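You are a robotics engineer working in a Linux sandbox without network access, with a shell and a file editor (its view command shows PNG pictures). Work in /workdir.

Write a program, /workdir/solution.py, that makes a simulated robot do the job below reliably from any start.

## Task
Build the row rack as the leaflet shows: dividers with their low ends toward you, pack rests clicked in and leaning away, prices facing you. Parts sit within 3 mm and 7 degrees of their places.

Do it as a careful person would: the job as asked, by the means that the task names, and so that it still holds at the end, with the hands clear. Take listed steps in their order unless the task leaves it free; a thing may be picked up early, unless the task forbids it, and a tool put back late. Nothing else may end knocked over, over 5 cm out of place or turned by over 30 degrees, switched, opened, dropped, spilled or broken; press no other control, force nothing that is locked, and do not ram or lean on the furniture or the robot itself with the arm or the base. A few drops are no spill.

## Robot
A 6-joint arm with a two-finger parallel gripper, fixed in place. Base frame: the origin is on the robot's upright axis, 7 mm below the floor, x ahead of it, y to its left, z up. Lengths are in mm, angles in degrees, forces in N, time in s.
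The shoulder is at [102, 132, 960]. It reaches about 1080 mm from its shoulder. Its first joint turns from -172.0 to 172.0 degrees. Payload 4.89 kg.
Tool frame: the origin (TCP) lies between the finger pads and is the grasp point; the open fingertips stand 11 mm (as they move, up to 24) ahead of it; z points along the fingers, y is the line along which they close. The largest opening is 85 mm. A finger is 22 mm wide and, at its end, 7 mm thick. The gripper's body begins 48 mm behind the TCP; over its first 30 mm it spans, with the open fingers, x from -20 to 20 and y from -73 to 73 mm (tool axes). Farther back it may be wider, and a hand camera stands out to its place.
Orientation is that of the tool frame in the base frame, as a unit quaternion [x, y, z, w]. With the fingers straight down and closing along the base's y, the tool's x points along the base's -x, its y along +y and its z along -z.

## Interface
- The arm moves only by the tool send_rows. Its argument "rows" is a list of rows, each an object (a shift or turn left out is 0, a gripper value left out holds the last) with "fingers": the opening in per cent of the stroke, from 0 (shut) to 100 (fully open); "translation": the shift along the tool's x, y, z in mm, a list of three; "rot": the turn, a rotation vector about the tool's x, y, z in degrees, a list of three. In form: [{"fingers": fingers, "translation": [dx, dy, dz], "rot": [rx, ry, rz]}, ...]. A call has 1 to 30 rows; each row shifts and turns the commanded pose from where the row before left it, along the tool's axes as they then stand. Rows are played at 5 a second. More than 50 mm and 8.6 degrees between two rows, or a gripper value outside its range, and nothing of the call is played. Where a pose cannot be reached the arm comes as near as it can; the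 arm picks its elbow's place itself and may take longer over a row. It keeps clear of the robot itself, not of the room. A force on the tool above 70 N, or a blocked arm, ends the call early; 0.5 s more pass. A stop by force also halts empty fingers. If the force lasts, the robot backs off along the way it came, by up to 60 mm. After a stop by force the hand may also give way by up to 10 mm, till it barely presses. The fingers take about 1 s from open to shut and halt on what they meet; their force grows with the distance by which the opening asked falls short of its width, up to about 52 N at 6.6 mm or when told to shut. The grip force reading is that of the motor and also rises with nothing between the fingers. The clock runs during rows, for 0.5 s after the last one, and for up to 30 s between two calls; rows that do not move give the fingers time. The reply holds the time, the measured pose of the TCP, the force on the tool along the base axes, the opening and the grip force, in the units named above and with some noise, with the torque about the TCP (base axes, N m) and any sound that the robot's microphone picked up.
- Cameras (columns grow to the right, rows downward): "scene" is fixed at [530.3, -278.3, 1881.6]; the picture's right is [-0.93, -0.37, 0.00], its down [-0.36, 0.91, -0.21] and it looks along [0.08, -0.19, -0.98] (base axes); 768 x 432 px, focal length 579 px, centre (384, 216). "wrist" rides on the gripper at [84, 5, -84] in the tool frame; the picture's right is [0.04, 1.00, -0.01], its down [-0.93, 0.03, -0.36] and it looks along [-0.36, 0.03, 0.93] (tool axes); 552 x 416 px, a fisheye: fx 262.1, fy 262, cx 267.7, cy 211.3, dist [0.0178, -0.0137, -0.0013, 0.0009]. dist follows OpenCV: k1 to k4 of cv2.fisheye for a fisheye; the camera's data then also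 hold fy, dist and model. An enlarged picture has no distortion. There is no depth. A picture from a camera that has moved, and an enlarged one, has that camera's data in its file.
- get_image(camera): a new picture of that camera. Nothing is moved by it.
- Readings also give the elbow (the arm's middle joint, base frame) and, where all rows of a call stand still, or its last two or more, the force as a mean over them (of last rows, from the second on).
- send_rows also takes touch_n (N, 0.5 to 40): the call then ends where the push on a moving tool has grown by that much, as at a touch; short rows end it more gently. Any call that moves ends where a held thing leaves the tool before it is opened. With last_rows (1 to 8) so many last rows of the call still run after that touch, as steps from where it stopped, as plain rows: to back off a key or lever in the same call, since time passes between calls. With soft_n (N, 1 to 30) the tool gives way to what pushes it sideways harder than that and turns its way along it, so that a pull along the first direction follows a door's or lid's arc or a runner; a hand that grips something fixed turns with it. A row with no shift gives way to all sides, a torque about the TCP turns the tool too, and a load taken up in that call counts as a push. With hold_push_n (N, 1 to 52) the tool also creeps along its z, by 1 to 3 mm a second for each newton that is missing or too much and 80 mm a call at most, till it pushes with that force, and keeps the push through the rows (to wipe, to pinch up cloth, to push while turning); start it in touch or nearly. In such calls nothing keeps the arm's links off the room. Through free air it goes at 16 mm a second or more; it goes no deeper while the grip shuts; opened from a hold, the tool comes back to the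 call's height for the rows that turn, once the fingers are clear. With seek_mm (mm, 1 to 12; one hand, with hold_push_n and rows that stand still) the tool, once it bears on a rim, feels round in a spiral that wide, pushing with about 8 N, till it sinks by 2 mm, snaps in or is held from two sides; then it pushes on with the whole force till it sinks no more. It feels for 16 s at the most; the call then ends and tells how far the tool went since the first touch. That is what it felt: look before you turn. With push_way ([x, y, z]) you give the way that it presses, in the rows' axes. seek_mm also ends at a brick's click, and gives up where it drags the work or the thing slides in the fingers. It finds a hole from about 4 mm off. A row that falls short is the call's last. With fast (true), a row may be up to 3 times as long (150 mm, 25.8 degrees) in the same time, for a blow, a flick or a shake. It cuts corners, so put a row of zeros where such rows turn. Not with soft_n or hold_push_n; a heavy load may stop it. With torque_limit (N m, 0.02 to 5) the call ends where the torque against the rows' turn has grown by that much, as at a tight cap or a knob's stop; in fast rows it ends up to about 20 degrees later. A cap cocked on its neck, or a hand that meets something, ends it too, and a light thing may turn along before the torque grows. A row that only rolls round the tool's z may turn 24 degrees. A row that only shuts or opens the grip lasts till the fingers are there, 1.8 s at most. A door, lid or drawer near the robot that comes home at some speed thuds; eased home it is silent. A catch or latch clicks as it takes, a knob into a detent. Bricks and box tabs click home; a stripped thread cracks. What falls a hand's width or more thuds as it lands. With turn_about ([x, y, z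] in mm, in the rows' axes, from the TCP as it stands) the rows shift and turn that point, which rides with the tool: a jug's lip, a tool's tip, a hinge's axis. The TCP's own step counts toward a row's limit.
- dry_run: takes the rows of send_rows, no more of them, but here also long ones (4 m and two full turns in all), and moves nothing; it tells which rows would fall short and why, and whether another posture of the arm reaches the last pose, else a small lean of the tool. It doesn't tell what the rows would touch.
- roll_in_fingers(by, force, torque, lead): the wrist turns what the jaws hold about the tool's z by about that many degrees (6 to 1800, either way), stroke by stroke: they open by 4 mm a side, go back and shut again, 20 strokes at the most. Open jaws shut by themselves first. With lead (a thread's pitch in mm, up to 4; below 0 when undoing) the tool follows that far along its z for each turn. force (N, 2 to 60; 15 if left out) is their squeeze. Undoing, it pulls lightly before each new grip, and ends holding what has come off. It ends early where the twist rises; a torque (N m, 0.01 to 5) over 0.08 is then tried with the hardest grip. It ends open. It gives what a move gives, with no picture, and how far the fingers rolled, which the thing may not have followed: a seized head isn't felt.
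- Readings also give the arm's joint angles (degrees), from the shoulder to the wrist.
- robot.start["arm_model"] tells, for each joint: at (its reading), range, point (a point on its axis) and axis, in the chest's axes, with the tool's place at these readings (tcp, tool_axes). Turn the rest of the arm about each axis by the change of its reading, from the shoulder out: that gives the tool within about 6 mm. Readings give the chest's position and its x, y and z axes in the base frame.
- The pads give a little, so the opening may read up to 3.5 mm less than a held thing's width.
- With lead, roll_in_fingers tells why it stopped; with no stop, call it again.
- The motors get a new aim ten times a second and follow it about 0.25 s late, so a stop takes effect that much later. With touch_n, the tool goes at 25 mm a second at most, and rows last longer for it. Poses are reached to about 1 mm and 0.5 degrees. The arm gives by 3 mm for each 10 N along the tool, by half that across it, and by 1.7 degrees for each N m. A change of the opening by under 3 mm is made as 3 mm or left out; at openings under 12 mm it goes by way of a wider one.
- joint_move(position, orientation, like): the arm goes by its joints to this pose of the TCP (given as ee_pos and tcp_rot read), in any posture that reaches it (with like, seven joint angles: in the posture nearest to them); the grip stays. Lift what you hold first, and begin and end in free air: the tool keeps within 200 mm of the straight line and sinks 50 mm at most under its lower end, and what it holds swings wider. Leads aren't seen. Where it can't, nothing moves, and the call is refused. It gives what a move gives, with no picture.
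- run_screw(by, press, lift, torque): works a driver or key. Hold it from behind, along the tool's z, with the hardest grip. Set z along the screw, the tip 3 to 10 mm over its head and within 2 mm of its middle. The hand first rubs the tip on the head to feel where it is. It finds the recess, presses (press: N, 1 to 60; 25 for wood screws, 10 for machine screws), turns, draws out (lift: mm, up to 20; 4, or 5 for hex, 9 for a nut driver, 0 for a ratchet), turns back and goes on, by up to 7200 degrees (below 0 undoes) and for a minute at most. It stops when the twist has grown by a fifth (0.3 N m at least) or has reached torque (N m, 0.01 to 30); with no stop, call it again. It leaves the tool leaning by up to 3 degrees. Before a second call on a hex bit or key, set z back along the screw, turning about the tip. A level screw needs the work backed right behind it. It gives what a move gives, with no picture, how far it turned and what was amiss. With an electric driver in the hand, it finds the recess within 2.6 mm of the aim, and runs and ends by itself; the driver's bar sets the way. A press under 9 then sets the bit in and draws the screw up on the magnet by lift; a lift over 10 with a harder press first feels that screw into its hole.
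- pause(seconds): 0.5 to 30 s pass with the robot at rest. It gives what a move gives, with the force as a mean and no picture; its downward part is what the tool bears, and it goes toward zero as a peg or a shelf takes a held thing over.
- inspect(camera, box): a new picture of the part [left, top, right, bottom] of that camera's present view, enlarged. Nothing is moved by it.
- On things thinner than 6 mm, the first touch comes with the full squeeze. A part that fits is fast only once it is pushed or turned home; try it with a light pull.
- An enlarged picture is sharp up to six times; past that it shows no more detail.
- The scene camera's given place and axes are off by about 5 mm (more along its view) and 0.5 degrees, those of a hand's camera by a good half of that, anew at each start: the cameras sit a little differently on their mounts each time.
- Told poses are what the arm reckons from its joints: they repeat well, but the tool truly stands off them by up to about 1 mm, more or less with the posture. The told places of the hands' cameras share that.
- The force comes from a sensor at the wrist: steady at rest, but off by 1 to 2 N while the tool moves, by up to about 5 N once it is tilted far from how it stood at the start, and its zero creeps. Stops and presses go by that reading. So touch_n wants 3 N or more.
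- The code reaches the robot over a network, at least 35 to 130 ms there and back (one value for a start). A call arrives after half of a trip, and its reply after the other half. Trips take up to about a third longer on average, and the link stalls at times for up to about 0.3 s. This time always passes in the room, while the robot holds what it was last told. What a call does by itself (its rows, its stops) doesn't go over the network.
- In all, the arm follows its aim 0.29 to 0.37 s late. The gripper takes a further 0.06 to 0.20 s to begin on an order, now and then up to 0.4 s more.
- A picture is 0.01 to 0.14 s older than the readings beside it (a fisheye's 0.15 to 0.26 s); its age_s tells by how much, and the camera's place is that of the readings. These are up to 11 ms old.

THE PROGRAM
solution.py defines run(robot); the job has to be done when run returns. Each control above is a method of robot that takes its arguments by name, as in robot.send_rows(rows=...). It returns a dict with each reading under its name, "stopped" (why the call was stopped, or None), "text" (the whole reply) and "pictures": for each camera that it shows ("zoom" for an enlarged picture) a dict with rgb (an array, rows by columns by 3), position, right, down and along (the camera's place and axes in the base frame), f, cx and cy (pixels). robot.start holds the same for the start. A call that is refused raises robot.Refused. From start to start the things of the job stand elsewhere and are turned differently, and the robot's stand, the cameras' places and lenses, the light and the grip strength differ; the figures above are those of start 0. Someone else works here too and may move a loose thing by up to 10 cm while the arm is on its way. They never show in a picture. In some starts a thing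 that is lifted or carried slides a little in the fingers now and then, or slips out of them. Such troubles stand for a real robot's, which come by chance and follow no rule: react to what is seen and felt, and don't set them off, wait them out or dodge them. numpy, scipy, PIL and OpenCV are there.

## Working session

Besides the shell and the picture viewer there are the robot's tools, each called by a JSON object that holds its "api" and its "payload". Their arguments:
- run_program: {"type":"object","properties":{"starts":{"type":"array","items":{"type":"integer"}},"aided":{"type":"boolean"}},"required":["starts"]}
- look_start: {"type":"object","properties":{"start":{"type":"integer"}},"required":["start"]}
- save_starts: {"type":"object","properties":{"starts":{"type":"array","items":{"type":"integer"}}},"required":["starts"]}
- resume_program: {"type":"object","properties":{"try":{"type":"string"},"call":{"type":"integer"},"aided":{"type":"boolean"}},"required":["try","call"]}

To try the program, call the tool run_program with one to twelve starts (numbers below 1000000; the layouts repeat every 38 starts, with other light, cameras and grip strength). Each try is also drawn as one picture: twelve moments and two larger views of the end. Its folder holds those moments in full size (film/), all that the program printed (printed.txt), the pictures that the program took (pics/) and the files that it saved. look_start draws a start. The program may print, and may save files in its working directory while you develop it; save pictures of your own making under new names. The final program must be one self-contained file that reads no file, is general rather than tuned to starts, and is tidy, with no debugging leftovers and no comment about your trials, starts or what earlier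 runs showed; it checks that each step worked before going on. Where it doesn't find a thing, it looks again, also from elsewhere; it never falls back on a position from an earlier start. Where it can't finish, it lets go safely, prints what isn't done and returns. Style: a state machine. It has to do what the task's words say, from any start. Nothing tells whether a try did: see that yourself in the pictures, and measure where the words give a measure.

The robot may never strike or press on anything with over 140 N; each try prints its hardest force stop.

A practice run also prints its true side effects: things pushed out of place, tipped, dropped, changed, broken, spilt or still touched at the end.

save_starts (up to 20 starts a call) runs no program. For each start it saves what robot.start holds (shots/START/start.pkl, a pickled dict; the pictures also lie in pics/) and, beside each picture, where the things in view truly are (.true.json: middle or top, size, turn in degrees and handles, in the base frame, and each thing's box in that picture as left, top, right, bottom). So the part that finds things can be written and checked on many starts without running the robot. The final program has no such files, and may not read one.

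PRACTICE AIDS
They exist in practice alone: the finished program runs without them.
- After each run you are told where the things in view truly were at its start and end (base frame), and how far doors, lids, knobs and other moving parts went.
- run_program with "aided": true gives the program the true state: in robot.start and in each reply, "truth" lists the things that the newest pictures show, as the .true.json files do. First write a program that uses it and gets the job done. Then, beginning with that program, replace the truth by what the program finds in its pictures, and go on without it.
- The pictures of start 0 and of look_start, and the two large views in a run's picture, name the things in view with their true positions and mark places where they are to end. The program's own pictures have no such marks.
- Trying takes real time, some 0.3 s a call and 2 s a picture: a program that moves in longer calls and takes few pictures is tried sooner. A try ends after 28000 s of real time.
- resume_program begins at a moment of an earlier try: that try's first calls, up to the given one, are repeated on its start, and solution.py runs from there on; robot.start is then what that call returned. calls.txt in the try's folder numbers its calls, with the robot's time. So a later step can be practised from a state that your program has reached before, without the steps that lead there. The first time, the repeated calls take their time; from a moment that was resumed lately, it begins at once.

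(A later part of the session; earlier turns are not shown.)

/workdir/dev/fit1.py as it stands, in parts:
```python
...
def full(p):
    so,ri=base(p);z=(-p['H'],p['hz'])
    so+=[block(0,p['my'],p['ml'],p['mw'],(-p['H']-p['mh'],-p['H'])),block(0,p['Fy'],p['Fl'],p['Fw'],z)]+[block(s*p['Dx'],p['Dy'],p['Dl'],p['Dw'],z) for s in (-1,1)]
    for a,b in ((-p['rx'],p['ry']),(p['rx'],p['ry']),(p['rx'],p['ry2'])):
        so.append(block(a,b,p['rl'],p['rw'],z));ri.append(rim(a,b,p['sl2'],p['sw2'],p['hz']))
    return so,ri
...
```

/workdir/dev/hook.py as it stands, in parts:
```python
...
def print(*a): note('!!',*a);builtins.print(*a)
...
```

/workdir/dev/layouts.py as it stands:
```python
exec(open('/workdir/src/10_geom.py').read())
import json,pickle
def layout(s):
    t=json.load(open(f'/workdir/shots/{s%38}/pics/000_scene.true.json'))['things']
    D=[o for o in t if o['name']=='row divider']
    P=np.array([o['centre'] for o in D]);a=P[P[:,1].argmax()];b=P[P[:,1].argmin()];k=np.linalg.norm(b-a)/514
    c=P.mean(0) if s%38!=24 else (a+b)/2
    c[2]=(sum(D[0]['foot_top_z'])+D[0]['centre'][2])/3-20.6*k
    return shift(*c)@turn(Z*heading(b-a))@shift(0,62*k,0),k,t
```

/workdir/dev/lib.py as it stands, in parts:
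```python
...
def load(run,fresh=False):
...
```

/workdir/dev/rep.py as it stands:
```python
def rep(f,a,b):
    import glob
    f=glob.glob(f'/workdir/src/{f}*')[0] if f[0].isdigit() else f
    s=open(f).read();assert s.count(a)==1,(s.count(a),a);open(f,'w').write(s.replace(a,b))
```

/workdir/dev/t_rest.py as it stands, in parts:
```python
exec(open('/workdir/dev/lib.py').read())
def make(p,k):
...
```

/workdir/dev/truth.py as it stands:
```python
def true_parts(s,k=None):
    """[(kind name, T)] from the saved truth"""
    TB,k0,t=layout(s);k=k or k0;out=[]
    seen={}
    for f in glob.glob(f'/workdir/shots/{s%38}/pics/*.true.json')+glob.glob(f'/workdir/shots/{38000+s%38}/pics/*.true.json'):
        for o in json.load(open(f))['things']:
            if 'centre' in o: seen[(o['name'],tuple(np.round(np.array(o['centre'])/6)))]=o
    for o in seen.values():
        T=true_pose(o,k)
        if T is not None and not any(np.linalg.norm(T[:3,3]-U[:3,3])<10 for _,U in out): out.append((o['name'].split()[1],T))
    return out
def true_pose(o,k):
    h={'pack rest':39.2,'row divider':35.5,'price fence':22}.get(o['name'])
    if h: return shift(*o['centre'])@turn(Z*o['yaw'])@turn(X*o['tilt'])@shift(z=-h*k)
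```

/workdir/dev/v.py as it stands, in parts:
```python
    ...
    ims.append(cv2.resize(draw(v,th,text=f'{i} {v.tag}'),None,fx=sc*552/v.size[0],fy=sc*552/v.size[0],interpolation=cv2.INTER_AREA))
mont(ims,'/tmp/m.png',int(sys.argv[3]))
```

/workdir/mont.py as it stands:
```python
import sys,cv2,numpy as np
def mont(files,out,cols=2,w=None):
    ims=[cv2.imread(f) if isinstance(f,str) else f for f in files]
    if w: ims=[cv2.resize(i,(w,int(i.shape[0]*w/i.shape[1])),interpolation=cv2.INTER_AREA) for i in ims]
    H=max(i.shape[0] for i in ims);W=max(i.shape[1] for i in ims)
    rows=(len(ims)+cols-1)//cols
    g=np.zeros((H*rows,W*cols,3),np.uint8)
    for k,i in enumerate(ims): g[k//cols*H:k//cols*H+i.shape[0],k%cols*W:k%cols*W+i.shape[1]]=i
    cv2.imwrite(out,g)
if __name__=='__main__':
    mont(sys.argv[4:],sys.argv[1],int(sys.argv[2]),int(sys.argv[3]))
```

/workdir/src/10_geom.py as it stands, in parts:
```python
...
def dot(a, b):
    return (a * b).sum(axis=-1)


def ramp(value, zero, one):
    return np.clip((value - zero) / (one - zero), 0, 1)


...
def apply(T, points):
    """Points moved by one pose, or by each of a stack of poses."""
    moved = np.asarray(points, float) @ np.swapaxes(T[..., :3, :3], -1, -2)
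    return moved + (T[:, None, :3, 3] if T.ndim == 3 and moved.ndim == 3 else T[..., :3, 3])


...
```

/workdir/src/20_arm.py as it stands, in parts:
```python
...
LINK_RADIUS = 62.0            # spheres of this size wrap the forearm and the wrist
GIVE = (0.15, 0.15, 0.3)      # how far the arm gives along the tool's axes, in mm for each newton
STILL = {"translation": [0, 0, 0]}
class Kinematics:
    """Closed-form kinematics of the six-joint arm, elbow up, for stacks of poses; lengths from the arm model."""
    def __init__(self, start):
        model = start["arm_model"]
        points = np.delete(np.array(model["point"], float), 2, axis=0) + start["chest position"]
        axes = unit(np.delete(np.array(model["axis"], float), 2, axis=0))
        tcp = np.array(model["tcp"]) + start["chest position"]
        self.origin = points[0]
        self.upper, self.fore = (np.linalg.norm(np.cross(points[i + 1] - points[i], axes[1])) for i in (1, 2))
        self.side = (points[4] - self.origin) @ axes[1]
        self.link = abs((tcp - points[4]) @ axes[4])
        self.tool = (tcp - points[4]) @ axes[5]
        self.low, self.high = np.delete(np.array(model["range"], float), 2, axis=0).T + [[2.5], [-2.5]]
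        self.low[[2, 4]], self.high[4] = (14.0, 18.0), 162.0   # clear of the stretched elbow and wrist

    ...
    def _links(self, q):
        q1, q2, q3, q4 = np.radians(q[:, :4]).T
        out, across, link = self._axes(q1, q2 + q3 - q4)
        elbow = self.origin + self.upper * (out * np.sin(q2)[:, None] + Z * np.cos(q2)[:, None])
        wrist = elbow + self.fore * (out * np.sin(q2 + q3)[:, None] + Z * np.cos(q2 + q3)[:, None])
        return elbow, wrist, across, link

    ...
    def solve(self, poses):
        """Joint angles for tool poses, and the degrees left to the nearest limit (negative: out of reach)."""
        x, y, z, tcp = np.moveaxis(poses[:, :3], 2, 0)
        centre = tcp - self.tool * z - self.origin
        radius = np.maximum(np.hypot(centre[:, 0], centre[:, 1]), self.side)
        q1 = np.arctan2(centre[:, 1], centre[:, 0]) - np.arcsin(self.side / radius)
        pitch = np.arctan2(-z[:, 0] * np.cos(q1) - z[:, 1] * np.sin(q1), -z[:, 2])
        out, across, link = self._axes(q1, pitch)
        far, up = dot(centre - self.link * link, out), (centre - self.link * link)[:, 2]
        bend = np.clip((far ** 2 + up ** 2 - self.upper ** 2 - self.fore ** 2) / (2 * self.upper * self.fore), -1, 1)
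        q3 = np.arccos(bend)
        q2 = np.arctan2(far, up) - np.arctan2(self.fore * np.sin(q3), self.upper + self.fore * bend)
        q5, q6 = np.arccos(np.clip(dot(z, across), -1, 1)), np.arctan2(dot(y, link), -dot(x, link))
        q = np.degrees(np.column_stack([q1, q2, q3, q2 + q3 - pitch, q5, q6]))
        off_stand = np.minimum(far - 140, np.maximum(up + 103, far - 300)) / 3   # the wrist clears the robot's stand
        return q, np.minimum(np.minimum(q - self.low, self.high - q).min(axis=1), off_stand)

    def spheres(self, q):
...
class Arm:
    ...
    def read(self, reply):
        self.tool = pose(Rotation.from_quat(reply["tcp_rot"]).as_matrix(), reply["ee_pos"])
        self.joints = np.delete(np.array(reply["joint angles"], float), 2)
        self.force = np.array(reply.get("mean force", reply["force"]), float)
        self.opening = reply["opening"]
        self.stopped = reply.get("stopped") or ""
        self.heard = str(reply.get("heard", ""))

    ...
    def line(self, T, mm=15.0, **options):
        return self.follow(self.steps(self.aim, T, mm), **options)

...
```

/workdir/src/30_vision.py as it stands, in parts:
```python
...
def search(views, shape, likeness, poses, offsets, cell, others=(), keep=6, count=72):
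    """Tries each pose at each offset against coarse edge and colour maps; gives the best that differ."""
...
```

```bash
cd /workdir && cat > /tmp/a.py <<'E'
exec(open('/workdir/dev/lib.py').read())
import re,collections
st,out=pickle.load(open('runs/025_start42/reach.pkl','rb'))
for o in out[:3]: print({k:str(v)[:500] for k,v in o[-1].items()})
print(collections.Counter(re.sub(r'[-\d.]+','#',o[-1]['text'])[:110] for o in out).most_common(8))
E
python /tmp/a.py
```

```text
{'stopped': 'None', 'text': "would fall short: row 22, 23, 24, 25, 26, 27, 28, 29, 30 (row 22: the arm would meet the robot's body; short by 8.0 mm and 0.0 degrees; no clear posture reaches the last pose from here; it does with the tool turned by [-4.0, 14.0, 1.0] degrees about the base axes)", 'would fall short': "row 22, 23, 24, 25, 26, 27, 28, 29, 30 (row 22: the arm would meet the robot's body; short by 8.0 mm and 0.0 degrees; no clear posture reaches the last pose from here; it does with the tool turned by [-4.0, 14.0, 1.0] degrees about the base axes)", 'truth': "[{'name': 'row divider', 'centre': [722.0, 314.0, 796.0], 'size': [95.0, 4.0, 71.0], 'yaw': 166.0, 'tilt': 0, 'foot_top_z': [760.0, 831.0]}, {'name': 'row divider', 'centre': [711.0, 268.0, 796.0], 'size': [95.0, 4.0, 71.0], 'yaw': 166.0, 'tilt': 0, 'foot_top_z': [760.0, 831.0]}, {'name': 'row divider', 'centre': [609.0, -139.0, 796.0], 'size': [95.0, 4.0, 71.0], 'yaw': 166.0, 'tilt': 0, 'foot_top_z': [760.0, 831.0]}, {'name': 'row divider', 'centre': [598.0, -185.0, 796.0], 'size': [95.0, 4.0, "}
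{'stopped': 'None', 'text': 'every row is in reach', 'every row is in reach': '', 'truth': "[{'name': 'row divider', 'centre': [722.0, 314.0, 796.0], 'size': [95.0, 4.0, 71.0], 'yaw': 166.0, 'tilt': 0, 'foot_top_z': [760.0, 831.0]}, {'name': 'row divider', 'centre': [711.0, 268.0, 796.0], 'size': [95.0, 4.0, 71.0], 'yaw': 166.0, 'tilt': 0, 'foot_top_z': [760.0, 831.0]}, {'name': 'row divider', 'centre': [609.0, -139.0, 796.0], 'size': [95.0, 4.0, 71.0], 'yaw': 166.0, 'tilt': 0, 'foot_top_z': [760.0, 831.0]}, {'name': 'row divider', 'centre': [598.0, -185.0, 796.0], 'size': [95.0, 4.0, "}
{'stopped': 'None', 'text': 'every row is in reach', 'every row is in reach': '', 'truth': "[{'name': 'row divider', 'centre': [722.0, 314.0, 796.0], 'size': [95.0, 4.0, 71.0], 'yaw': 166.0, 'tilt': 0, 'foot_top_z': [760.0, 831.0]}, {'name': 'row divider', 'centre': [711.0, 268.0, 796.0], 'size': [95.0, 4.0, 71.0], 'yaw': 166.0, 'tilt': 0, 'foot_top_z': [760.0, 831.0]}, {'name': 'row divider', 'centre': [609.0, -139.0, 796.0], 'size': [95.0, 4.0, 71.0], 'yaw': 166.0, 'tilt': 0, 'foot_top_z': [760.0, 831.0]}, {'name': 'row divider', 'centre': [598.0, -185.0, 796.0], 'size': [95.0, 4.0, "}
[('every row is in reach', 127), ('would fall short: row #, #, #, #, #, #, #, #, #, #, #, #, #, #, #, #, #, #, #, #, #, #, #, #, #, #, # (row #: ', 42), ("would fall short: row #, #, #, #, #, #, #, #, #, # (row #: the arm would meet the robot's body; short by # mm ", 15), ("would fall short: row #, #, #, #, #, #, #, #, # (row #: the arm would meet the robot's body; short by # mm and", 12), ("would fall short: row #, #, #, #, #, #, # (row #: the arm would meet the robot's body; short by # mm and # deg", 8), ("would fall short: row #, #, #, #, #, # (row #: the arm would meet the robot's body; short by # mm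 and # degree", 7), ("would fall short: row #, #, #, #, #, #, #, #, #, #, #, # (row #: the arm would meet the robot's body; short by", 7), ("would fall short: row #, #, #, #, # (row #: the arm would meet the robot's body; short by # mm and # degrees; ", 6)]
```

```bash
cd /workdir && cat > /tmp/a.py <<'E'
exec(open('/workdir/dev/lib.py').read())
import re,collections
ims=[np.full((520,520,3),255,'u1') for i in range(3)];why=collections.Counter()
for r in ('42','38000'):
  st,out=pickle.load(open(f'runs/025_start{r}/reach.pkl','rb'));K=Kinematics(st)
  for far,tilt,q,P,rep in out:
    m=re.search(r'\(row (\d+): ([^;]*);',rep['text']);n=int(m[1])-1 if m else 29
    if m: why[m[2]]+=1
    qq=K.solve(np.array(P))[0];el,wr,ac,li=K._links(qq);w=wr-K.origin;u=w[n,2]
    col=(0,160,0) if not m else (255,0,0) if n<=3 else (0,0,255)
    if n>3: cv2.line(ims[0],(int(2*(far-100)),20),(int(2*(far-100)),int(2*(50-u))),(225,225,225))
    cv2.circle(ims[0],(int(2*(far-100)),int(2*(50-min(u,40)))),3,col,-1)
    if u<-60 and m: cv2.circle(ims[1],(int(260-w[n,1]*1),int(450-w[n,0]*1)),4,[int(c) for c in cv2.applyColorMap(np.uint8([[255*ramp(u,-170,-60)]]),cv2.COLORMAP_JET)[0,0]],-1)
    elif not m: cv2.circle(ims[1],(int(260-w[n,1]*1),int(450-w[n,0]*1)),2,(0,0,0),1)
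    cv2.circle(ims[2],(int(2*(far-100)),int(260-3*tilt)),4,[int(c) for c in cv2.applyColorMap(np.uint8([[255*ramp(u,-170,40)]]),cv2.COLORMAP_JET)[0,0]] if m else (0,0,0),-1 if m else 1)
print(why)
for f in range(100,360,50): cv2.putText(ims[0],str(f),(2*(f-100),510),0,.5,(0,0,0));cv2.putText(ims[2],str(f),(2*(f-100),510),0,.5,(0,0,0))
for u in range(-150,50,50): cv2.putText(ims[0],str(u),(480,2*(50-u)),0,.4,(0,0,0))
for r in (100,200,300): cv2.circle(ims[1],(260,450),r,(200,200,200))
mont(ims,'/tmp/m.png',3)
E
python /tmp/a.py
```

```text
Counter({"the arm would meet the robot's body": 349, 'joint 4 at its end (1 is at the shoulder)': 7})
```

View /tmp/m.png

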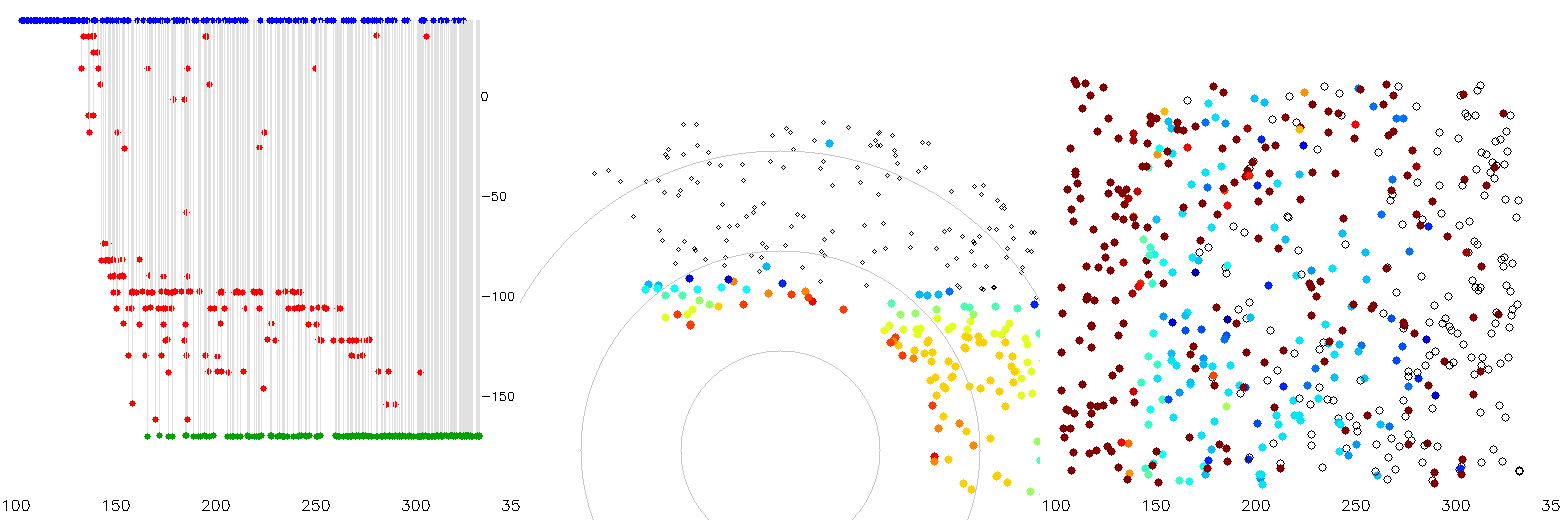

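```bash
cd /workdir && python - <<'E'
exec(open('/workdir/dev/rep.py').read())
rep('20','''        far, up = dot(centre - self.link * link, out), (centre - self.link * link)[:, 2]
''','''        wrist = centre - self.link * link
        far, up = dot(wrist, out), wrist[:, 2]
''')
rep('20','''        off_stand = np.minimum(far - 140, np.maximum(up + 103, far - 300)) / 3   # the wrist clears the robot's stand
        return q, np.minimum(np.minimum(q - self.low, self.high - q).min(axis=1), off_stand)
''','''        off_stand = np.min([np.linalg.norm(np.maximum(np.abs(p + 400 * Z) - (95, 205, 228), 0), axis=1) - radius
                            for p, radius in ((wrist, 84), (centre, 75), (tcp - self.origin, 70))], axis=0)
        off_self = np.minimum(off_stand, far - np.clip(145 - 0.2 * up, 140, 165))
        return q, np.minimum(np.minimum(q - self.low, self.high - q).min(axis=1), off_self / 3)
''')
E
cat > /tmp/a.py <<'E'
exec(open('/workdir/dev/lib.py').read())
import re,collections
C=collections.Counter()
for r in ('42','38000'):
  st,out=pickle.load(open(f'runs/025_start{r}/reach.pkl','rb'));K=Kinematics(st)
  for far,tilt,q,P,rep in out:
    m=re.search(r'short: row ([\d, ]+)',rep['text']);bad=np.zeros(30,bool)
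    if m: bad[[int(x)-1 for x in m[1].split(',')]]=1
    qq,sp=K.solve(np.array(P));el,wr,ac,li=K._links(qq);w=wr-K.origin
    n=np.argmax(bad) if m else 30
    C['ok-ok']+=(sp[:n]>0).sum();C['refused though ok']+=(sp[:n]<=0).sum()
    if m:
        C['caught' if sp[n]<=0 else 'missed']+=1
        if sp[n]>0 and C['missed']<36: print(r,n,bad.sum(),qq[n].round(),sp[n].round(),w[n].round(),(P[n][:3,3]-K.origin).round(),'tilt %.0f'%tilt,re.search(r'short by [\d.]+',rep['text'])[0][9:])
print(C)
E
python /tmp/a.py
```

```text
42 21 9 [-57.  50. 145. 188.  99. -29.] 16.0 [ 121. -187. -104.] [ 239. -196. -353.] tilt 7 8.0
42 20 10 [-72.  49. 149. 240.  45.  48.] 12.0 [  63. -189.  -96.] [ 412. -272. -158.] tilt -42 6.0
42 23 7 [-56.  51. 139. 134.  34. -87.] 16.0 [ 144. -216. -120.] [ 391.   19. -277.] tilt 57 6.0
42 9 21 [-32.  26. 160. 171.  79.  -8.] 0.0 [125. -77.  -8.] [ 252.   58. -263.] tilt 15 9.0
42 23 7 [-70.  51. 136. 140.  30.  57.] 12.0 [  95. -266. -120.] [ 411. -130. -276.] tilt 47 6.0
42 5 25 [-74.  14. 159. 150.  58.  31.] 2.0 [  41. -143.   24.] [ 297.  -84. -204.] tilt 23 8.0
42 21 9 [-62.  48. 141. 205. 126.  42.] 21.0 [ 121. -226. -104.] [ 183. -361. -265.] tilt -16 8.0
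42 20 10 [-60.  52. 152. 246. 133.  44.] 4.0 [  88. -151.  -96.] [ 157. -333. -161.] tilt -42 5.0
42 20 10 [-60.  48. 145. 198.  68.  33.] 16.0 [ 113. -198.  -96.] [ 367. -191. -311.] tilt -5 4.0
42 21 9 [-70.  48. 140. 185.  48. -60.] 18.0 [  88. -247. -104.] [ 398. -235. -288.] tilt 2 7.0
42 20 10 [-79.  53. 153. 171.  43. -54.] 1.0 [  33. -163.  -96.] [ 335.  -87. -288.] tilt 36 5.0
42 21 9 [-41.  55. 153. 164.  72. -88.] 0.0 [ 125. -109. -104.] [ 196.  105. -340.] tilt 44 8.0
42 25 5 [-72.  54. 134. 227. 128.  39.] 15.0 [  88. -275. -136.] [ 135. -469. -220.] tilt -39 7.0
42 23 7 [-53.  52. 142. 231. 110.  64.] 19.0 [ 143. -190. -120.] [ 313. -331. -244.] tilt -36 10.0
42 20 10 [-59.  48. 147. 184. 110. -38.] 7.0 [ 113. -185.  -96.] [ 185. -206. -338.] tilt 11 4.0
42 22 8 [-55.  51. 143. 197. 127. -80.] 19.0 [ 135. -193. -112.] [ 191. -291. -300.] tilt -4 8.0
42 27 3 [-60.  56. 133. 215.  37. -16.] 19.0 [ 145. -255. -152.] [ 506. -228. -239.] tilt -27 10.0
42 20 10 [-75.  48. 145. 240. 105.  64.] 12.0 [  58. -219.  -96.] [ 190. -432. -183.] tilt -47 6.0
42 4 26 [  6.  10. 159. 181.  67.  -3.] 2.0 [145.  17.  32.] [ 260.  259. -167.] tilt -11 3.0
42 20 10 [-54.  53. 153. 258. 133. -17.] 1.0 [  99. -134.  -96.] [ 194. -315. -125.] tilt -52 5.0
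42 24 6 [-77.  52. 136. 222.  88.   8.] 10.0 [  64. -271. -128.] [ 252. -449. -274.] tilt -34 9.0
42 20 10 [-65.  52. 153. 189.  96.  30.] 2.0 [  72. -155.  -96.] [ 185. -138. -355.] tilt 16 6.0
42 21 9 [-72.  48. 142. 244. 123. -13.] 15.0 [  78. -237. -104.] [ 149. -448. -142.] tilt -54 11.0
42 18 12 [-46.  49. 155. 251. 145.  16.] 0.0 [ 113. -115.  -80.] [ 186. -281. -103.] tilt -47 5.0
42 25 5 [-44.  57. 144. 210. 128.  60.] 16.0 [ 155. -148. -136.] [ 236. -247. -309.] tilt -8 9.0
42 21 9 [-67.  48. 139. 259. 136.  42.] 12.0 [ 105. -248. -104.] [ 143. -439.  -62.] tilt -72 6.0
42 7 23 [-55.  20. 159. 187.  50. -13.] 2.0 [  86. -124.    8.] [ 394.  -61. -162.] tilt -8 8.0
42 21 9 [-49.  53. 150. 266. 106. -16.] 4.0 [ 121. -140. -104.] [ 339. -287. -120.] tilt -63 9.0
42 21 9 [-50.  53. 151. 204.  42. -67.] 5.0 [ 116. -137. -104.] [ 421.  -10. -265.] tilt -0 10.0
42 25 5 [-46.  57. 143. 242. 141.  40.] 18.0 [ 155. -158. -136.] [ 238. -322. -181.] tilt -42 5.0
42 21 9 [-62.  49. 142. 219. 131.  35.] 19.0 [ 116. -215. -104.] [ 177. -380. -218.] tilt -28 11.0
42 27 3 [-69.  56. 132. 233.  97.  21.] 19.0 [ 109. -277. -152.] [ 295. -463. -251.] tilt -45 11.0
42 20 10 [-62.  48. 145. 246. 130.  -4.] 17.0 [ 108. -203.  -96.] [ 184. -398. -125.] tilt -53 4.0
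42 15 15 [-40.  39. 152. 240. 149.  23.] 10.0 [ 148. -124.  -56.] [ 224. -283.  -62.] tilt -49 11.0
42 6 24 [ -1.  17. 159. 185.  75.   1.] 2.0 [149.  -2.  16.] [ 287.  191. -200.] tilt -9 6.0
Counter({'ok-ok': np.int64(7945), 'refused though ok': np.int64(552), 'missed': 212, 'caught': 144})
```

```bash
cd /workdir && sed -n '/def solve/,/def spheres/p' src/20_arm.py; python - <<'E'
exec(open('/workdir/dev/lib.py').read())
p=np.array([[63,-189,-96.]]);print(np.linalg.norm(np.maximum(np.abs(p + 400 * Z) - (95, 205, 228), 0), axis=1))
import inspect;print(Kinematics.solve.__code__.co_filename,Kinematics.solve.__code__.co_varnames)
E
```

```text
    def solve(self, poses):
        """Joint angles for tool poses, and the degrees left to the nearest limit (negative: out of reach)."""
        x, y, z, tcp = np.moveaxis(poses[:, :3], 2, 0)
        centre = tcp - self.tool * z - self.origin
        radius = np.maximum(np.hypot(centre[:, 0], centre[:, 1]), self.side)
        q1 = np.arctan2(centre[:, 1], centre[:, 0]) - np.arcsin(self.side / radius)
        pitch = np.arctan2(-z[:, 0] * np.cos(q1) - z[:, 1] * np.sin(q1), -z[:, 2])
        out, across, link = self._axes(q1, pitch)
        wrist = centre - self.link * link
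        far, up = dot(wrist, out), wrist[:, 2]
        bend = np.clip((far ** 2 + up ** 2 - self.upper ** 2 - self.fore ** 2) / (2 * self.upper * self.fore), -1, 1)
        q3 = np.arccos(bend)
        q2 = np.arctan2(far, up) - np.arctan2(self.fore * np.sin(q3), self.upper + self.fore * bend)
        q5, q6 = np.arccos(np.clip(dot(z, across), -1, 1)), np.arctan2(dot(y, link), -dot(x, link))
        q = np.degrees(np.column_stack([q1, q2, q3, q2 + q3 - pitch, q5, q6]))
        off_stand = np.min([np.linalg.norm(np.maximum(np.abs(p + 400 * Z) - (95, 205, 228), 0), axis=1) - radius
                            for p, radius in ((wrist, 84), (centre, 75), (tcp - self.origin, 70))], axis=0)
        off_self = np.minimum(off_stand, far - np.clip(145 - 0.2 * up, 140, 165))
        return q, np.minimum(np.minimum(q - self.low, self.high - q).min(axis=1), off_self / 3)

    def spheres(self, q):
[76.]
/workdir/src/20_arm.py ('self', 'poses', 'x', 'y', 'z', 'tcp', 'centre', 'radius', 'q1', 'pitch', 'out', 'across', 'link', 'wrist', 'far', 'up', 'bend', 'q3', 'q2', 'q5', 'q6', 'q', 'p', 'off_stand', 'off_self')
```

```bash
cd /workdir && python - <<'E'
exec(open('/workdir/dev/rep.py').read())
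rep('20','''        wrist = centre - self.link * link
''','''        wrist = centre - self.link * link - self.side * across
''')
rep('20','''        off_stand = np.min([np.linalg.norm(np.maximum(np.abs(p + 400 * Z) - (95, 205, 228), 0), axis=1) - radius
                            for p, radius in ((wrist, 84), (centre, 75), (tcp - self.origin, 70))], axis=0)
        off_self = np.minimum(off_stand, far - np.clip(145 - 0.2 * up, 140, 165))
''','''        off_stand = [np.linalg.norm(np.maximum(np.column_stack([p[:, 0], np.abs(p[:, 1]), p[:, 2]]) - STAND, 0), axis=1)
                     for p in (wrist, centre, tcp - self.origin)]
        off_self = np.minimum(np.min(off_stand, axis=0) - 84, far - 160)
''')
rep('20','''self.low[[2, 4]], self.high[4] = (14.0, 18.0), 162.0   # clear of the stretched elbow and wrist''','''self.low[[2, 4]], self.high[[2, 4]] = (14, 18), (157, 162)   # neither elbow nor wrist is stretched or folded''')
rep('20','''GIVE = (''','''STAND = (92, 215, -174)       # the front top corner of the robot's stand, from its first joint
GIVE = (''')
E
python /tmp/a.py
```

```text
42 21 9 [ 32.  55. 153. 239.  55. -76.] 0.0 [ 140.   88. -104.] [ 155.  420. -221.] tilt -31 5.0
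42 24 6 [ 20.  60. 150. 233. 115. -73.] 0.0 [ 162.   59. -128.] [ 320.  150. -290.] tilt -23 5.0
42 22 8 [ 28.  57. 152. 252.  84. -43.] 0.0 [ 150.   80. -112.] [ 286.  332. -216.] tilt -44 5.0
42 18 12 [-46.  49. 155. 251. 145.  16.] 0.0 [ 113. -115.  -80.] [ 186. -281. -103.] tilt -47 5.0
42 19 11 [-55.  51. 154. 206. 115.  57.] 1.0 [  92. -133.  -88.] [ 178. -199. -307.] tilt -1 4.0
42 15 15 [-40.  39. 152. 240. 149.  23.] 5.0 [ 148. -124.  -56.] [ 224. -283.  -62.] tilt -49 11.0
42 10 20 [ 32.  28. 147. 120. 145.  64.] 2.0 [197. 123. -16.] [ 183.   38. -176.] tilt 56 7.0
42 25 5 [ -9.  53. 131. 254. 143.  13.] 17.0 [ 306.  -50. -136.] [ 465. -136.  -93.] tilt -70 10.0
38000 1 29 [-118.   13.  122.  125.   71.  -61.] 35.0 [-172. -328.  139.] [ -13. -481. -104.] tilt 19 25.0
38000 2 28 [-120.    9.  142.  141.   94.  -90.] 10.0 [-128. -224.   76.] [ -53. -329. -180.] tilt 14 80.0
38000 1 29 [-123.   11.  124.  138.   90.  -61.] 33.0 [-195. -301.  136.] [-143. -466. -101.] tilt -5 83.0
38000 1 29 [-115.   13.  122.  142.   90. -105.] 35.0 [-159. -338.  139.] [ -94. -515.  -87.] tilt -16 8.0
38000 2 28 [-116.   20.  122.  105.   97.  -32.] 14.0 [-173. -350.   90.] [ -50. -339. -163.] tilt 49 96.0
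38000 1 29 [-120.   18.  113.  164.   70.  -95.] 44.0 [-212. -371.  151.] [-129. -659.   15.] tilt -66 82.0
38000 1 29 [-116.   11.  125.  173.   79. -130.] 32.0 [-156. -318.  136.] [ -93. -596.    5.] tilt -73 12.0
38000 8 22 [-107.   23.  154.  216.   41.  -13.] 3.0 [ -54. -179.    0.] [ 197. -440.  -63.] tilt -39 7.0
38000 2 28 [-117.    9.  143.  170.   51.  -69.] 14.0 [-116. -224.   75.] [  68. -494.  -69.] tilt -25 32.0
38000 2 28 [-111.   20.  123.  176.  122.  -63.] 34.0 [-136. -354.   88.] [-201. -540.  -28.] tilt -45 21.0
38000 1 29 [-117.   13.  121.  166.   83.  -98.] 36.0 [-173. -334.  140.] [-126. -595.  -14.] tilt -63 28.0
38000 2 28 [-113.   18.  127.  124.   52.  -34.] 30.0 [-141. -327.   86.] [ 108. -461. -129.] tilt 28 18.0
38000 3 27 [-116.   20.  137.  231.  135. -146.] 20.0 [-129. -268.   40.] [-246. -424.   90.] tilt -74 79.0
38000 1 29 [-123.   17.  114.  152.   91.  -62.] 43.0 [-231. -351.  149.] [-220. -574.  -41.] tilt -42 135.0
38000 1 29 [-113.   17.  115.  162.   95.  -55.] 42.0 [-164. -382.  148.] [-143. -619.   -8.] tilt -61 26.0
38000 2 28 [-120.    8.  144.  193.   47. -135.] 13.0 [-121. -210.   75.] [  43. -525.    8.] tilt -55 45.0
38000 1 29 [-122.   16.  116.  103.   75.  -91.] 41.0 [-219. -348.  147.] [ -39. -429. -106.] tilt 58 84.0
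38000 1 29 [-120.   13.  122.  132.  105. -114.] 35.0 [-188. -319.  138.] [-169. -431. -101.] tilt 7 70.0
38000 2 28 [-116.   13.  136.  130.   85.  -90.] 15.0 [-130. -264.   79.] [   2. -345. -182.] tilt 26 31.0
38000 2 28 [-115.   12.  137.  195.  101. -150.] 20.0 [-122. -262.   79.] [-144. -516.  -14.] tilt -61 26.0
38000 1 29 [-118.   10.  126.  142.  120.  -94.] 31.0 [-162. -305.  135.] [-206. -419.  -64.] tilt -12 43.0
38000 2 28 [-110.    7.  145.  130.   48. -105.] 12.0 [ -79. -223.   75.] [ 192. -346. -129.] tilt 30 32.0
38000 1 29 [-116.   16.  117.  112.   85. -104.] 40.0 [-175. -364.  145.] [ -41. -440. -116.] tilt 40 33.0
38000 3 27 [-116.   15.  146.  170.   93.  -87.] 11.0 [-104. -211.   40.] [ -57. -387. -183.] tilt -9 65.0
38000 3 22 [-107.   15.  146.  173.   85.  -44.] 11.0 [ -71. -227.   40.] [  33. -415. -175.] tilt -12 12.0
38000 1 29 [-124.   17.  115.  142.  117. -104.] 42.0 [-230. -345.  148.] [-287. -474.  -45.] tilt -22 154.0
38000 1 29 [-118.   11.  125.  123.  101. -115.] 32.0 [-166. -308.  135.] [-112. -388. -118.] tilt 26 46.0
Counter({'ok-ok': np.int64(7439), 'refused though ok': np.int64(1058), 'caught': 240, 'missed': 116})
```

```bash
cd /workdir && cat > /tmp/b.py <<'E'
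exec(open('/workdir/dev/lib.py').read())
import re,collections
ok=[];no=[]
for r in ('42','38000'):
  st,out=pickle.load(open(f'runs/025_start{r}/reach.pkl','rb'));K=Kinematics(st)
  for far,tilt,q,P,rep in out:
    m=re.search(r'short: row (\d+)',rep['text']);n=int(m[1])-1 if m else 30;P=np.array(P)
    qq,sp=K.solve(P);el,wr,ac,li=K._links(qq);w=wr-K.origin
    def d(p): t=np.clip(dot(p-el,wr-el)/K.fore**2,0,1);return np.linalg.norm(el+t[:,None]*(wr-el)-p,axis=1)
    F=np.column_stack([qq[:,0],w[:,0],w[:,1],w[:,2],d(apply(P,[95,0,-95])),d(apply(P,[0,0,-60])),sp])
    ok+=list(F[:n])
    if m and sp[n]>0: no.append(F[n])
ok,no=np.array(ok),np.array(no)
print(ok[np.argsort(ok[:,1])[:150:15]].round());print(ok.min(0).round());a=no[no[:,0]<-90];print(a[np.argsort(-a[:,1])[:8]].round());print(no[no[:,0]>-90].round())
E
python /tmp/b.py
```

```text
[[-114. -153. -335.  138.  222.  271.   34.]
 [-109. -135. -389.  147.  241.  273.   42.]
 [-113. -126. -296.   82.  105.  183.   25.]
 [-106. -118. -424.  218.  182.  234.   51.]
 [-104. -114. -444.  223.  205.  252.   54.]
 [-104. -108. -446.  223.  174.  225.   54.]
 [-107. -102. -325.  134.  192.  270.   30.]
 [-104.  -96. -385.  144.  176.  225.   39.]
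 [-105.  -89. -329.  134.  201.  264.   30.]
 [-106.  -86. -293.   32.  165.  227.   21.]]
[-114. -153. -470. -168.   37.  101.  -28.]
[[-107.  -54. -179.    0.  257.  313.    3.]
 [-109.  -62. -176.   40.  252.  312.    4.]
 [-107.  -70. -232.   75.  260.  280.   13.]
 [-107.  -71. -227.   40.  175.  256.   11.]
 [-113.  -77. -178.   40.  222.  284.    5.]
 [-107.  -78. -250.   76.  215.  287.   14.]
 [-111.  -79. -208.   40.  265.  304.    9.]
 [-110.  -79. -223.   75.  268.  306.   12.]]
[[  32.  140.   88. -104.  238.  299.    0.]
 [  20.  162.   59. -128.  120.  201.    0.]
 [  28.  150.   80. -112.  177.  253.    0.]
 [ -46.  113. -115.  -80.  111.  133.    0.]
 [ -55.   92. -133.  -88.  226.  202.    1.]
 [ -40.  148. -124.  -56.  112.  133.    5.]
 [  32.  197.  123.  -16.  175.  145.    2.]
 [  -9.  306.  -50. -136.  109.  133.   17.]
 [ -89.    4. -194.  -88.   63.  156.    0.]
 [ -82.   26. -180.  -88.   42.  114.    1.]]
```

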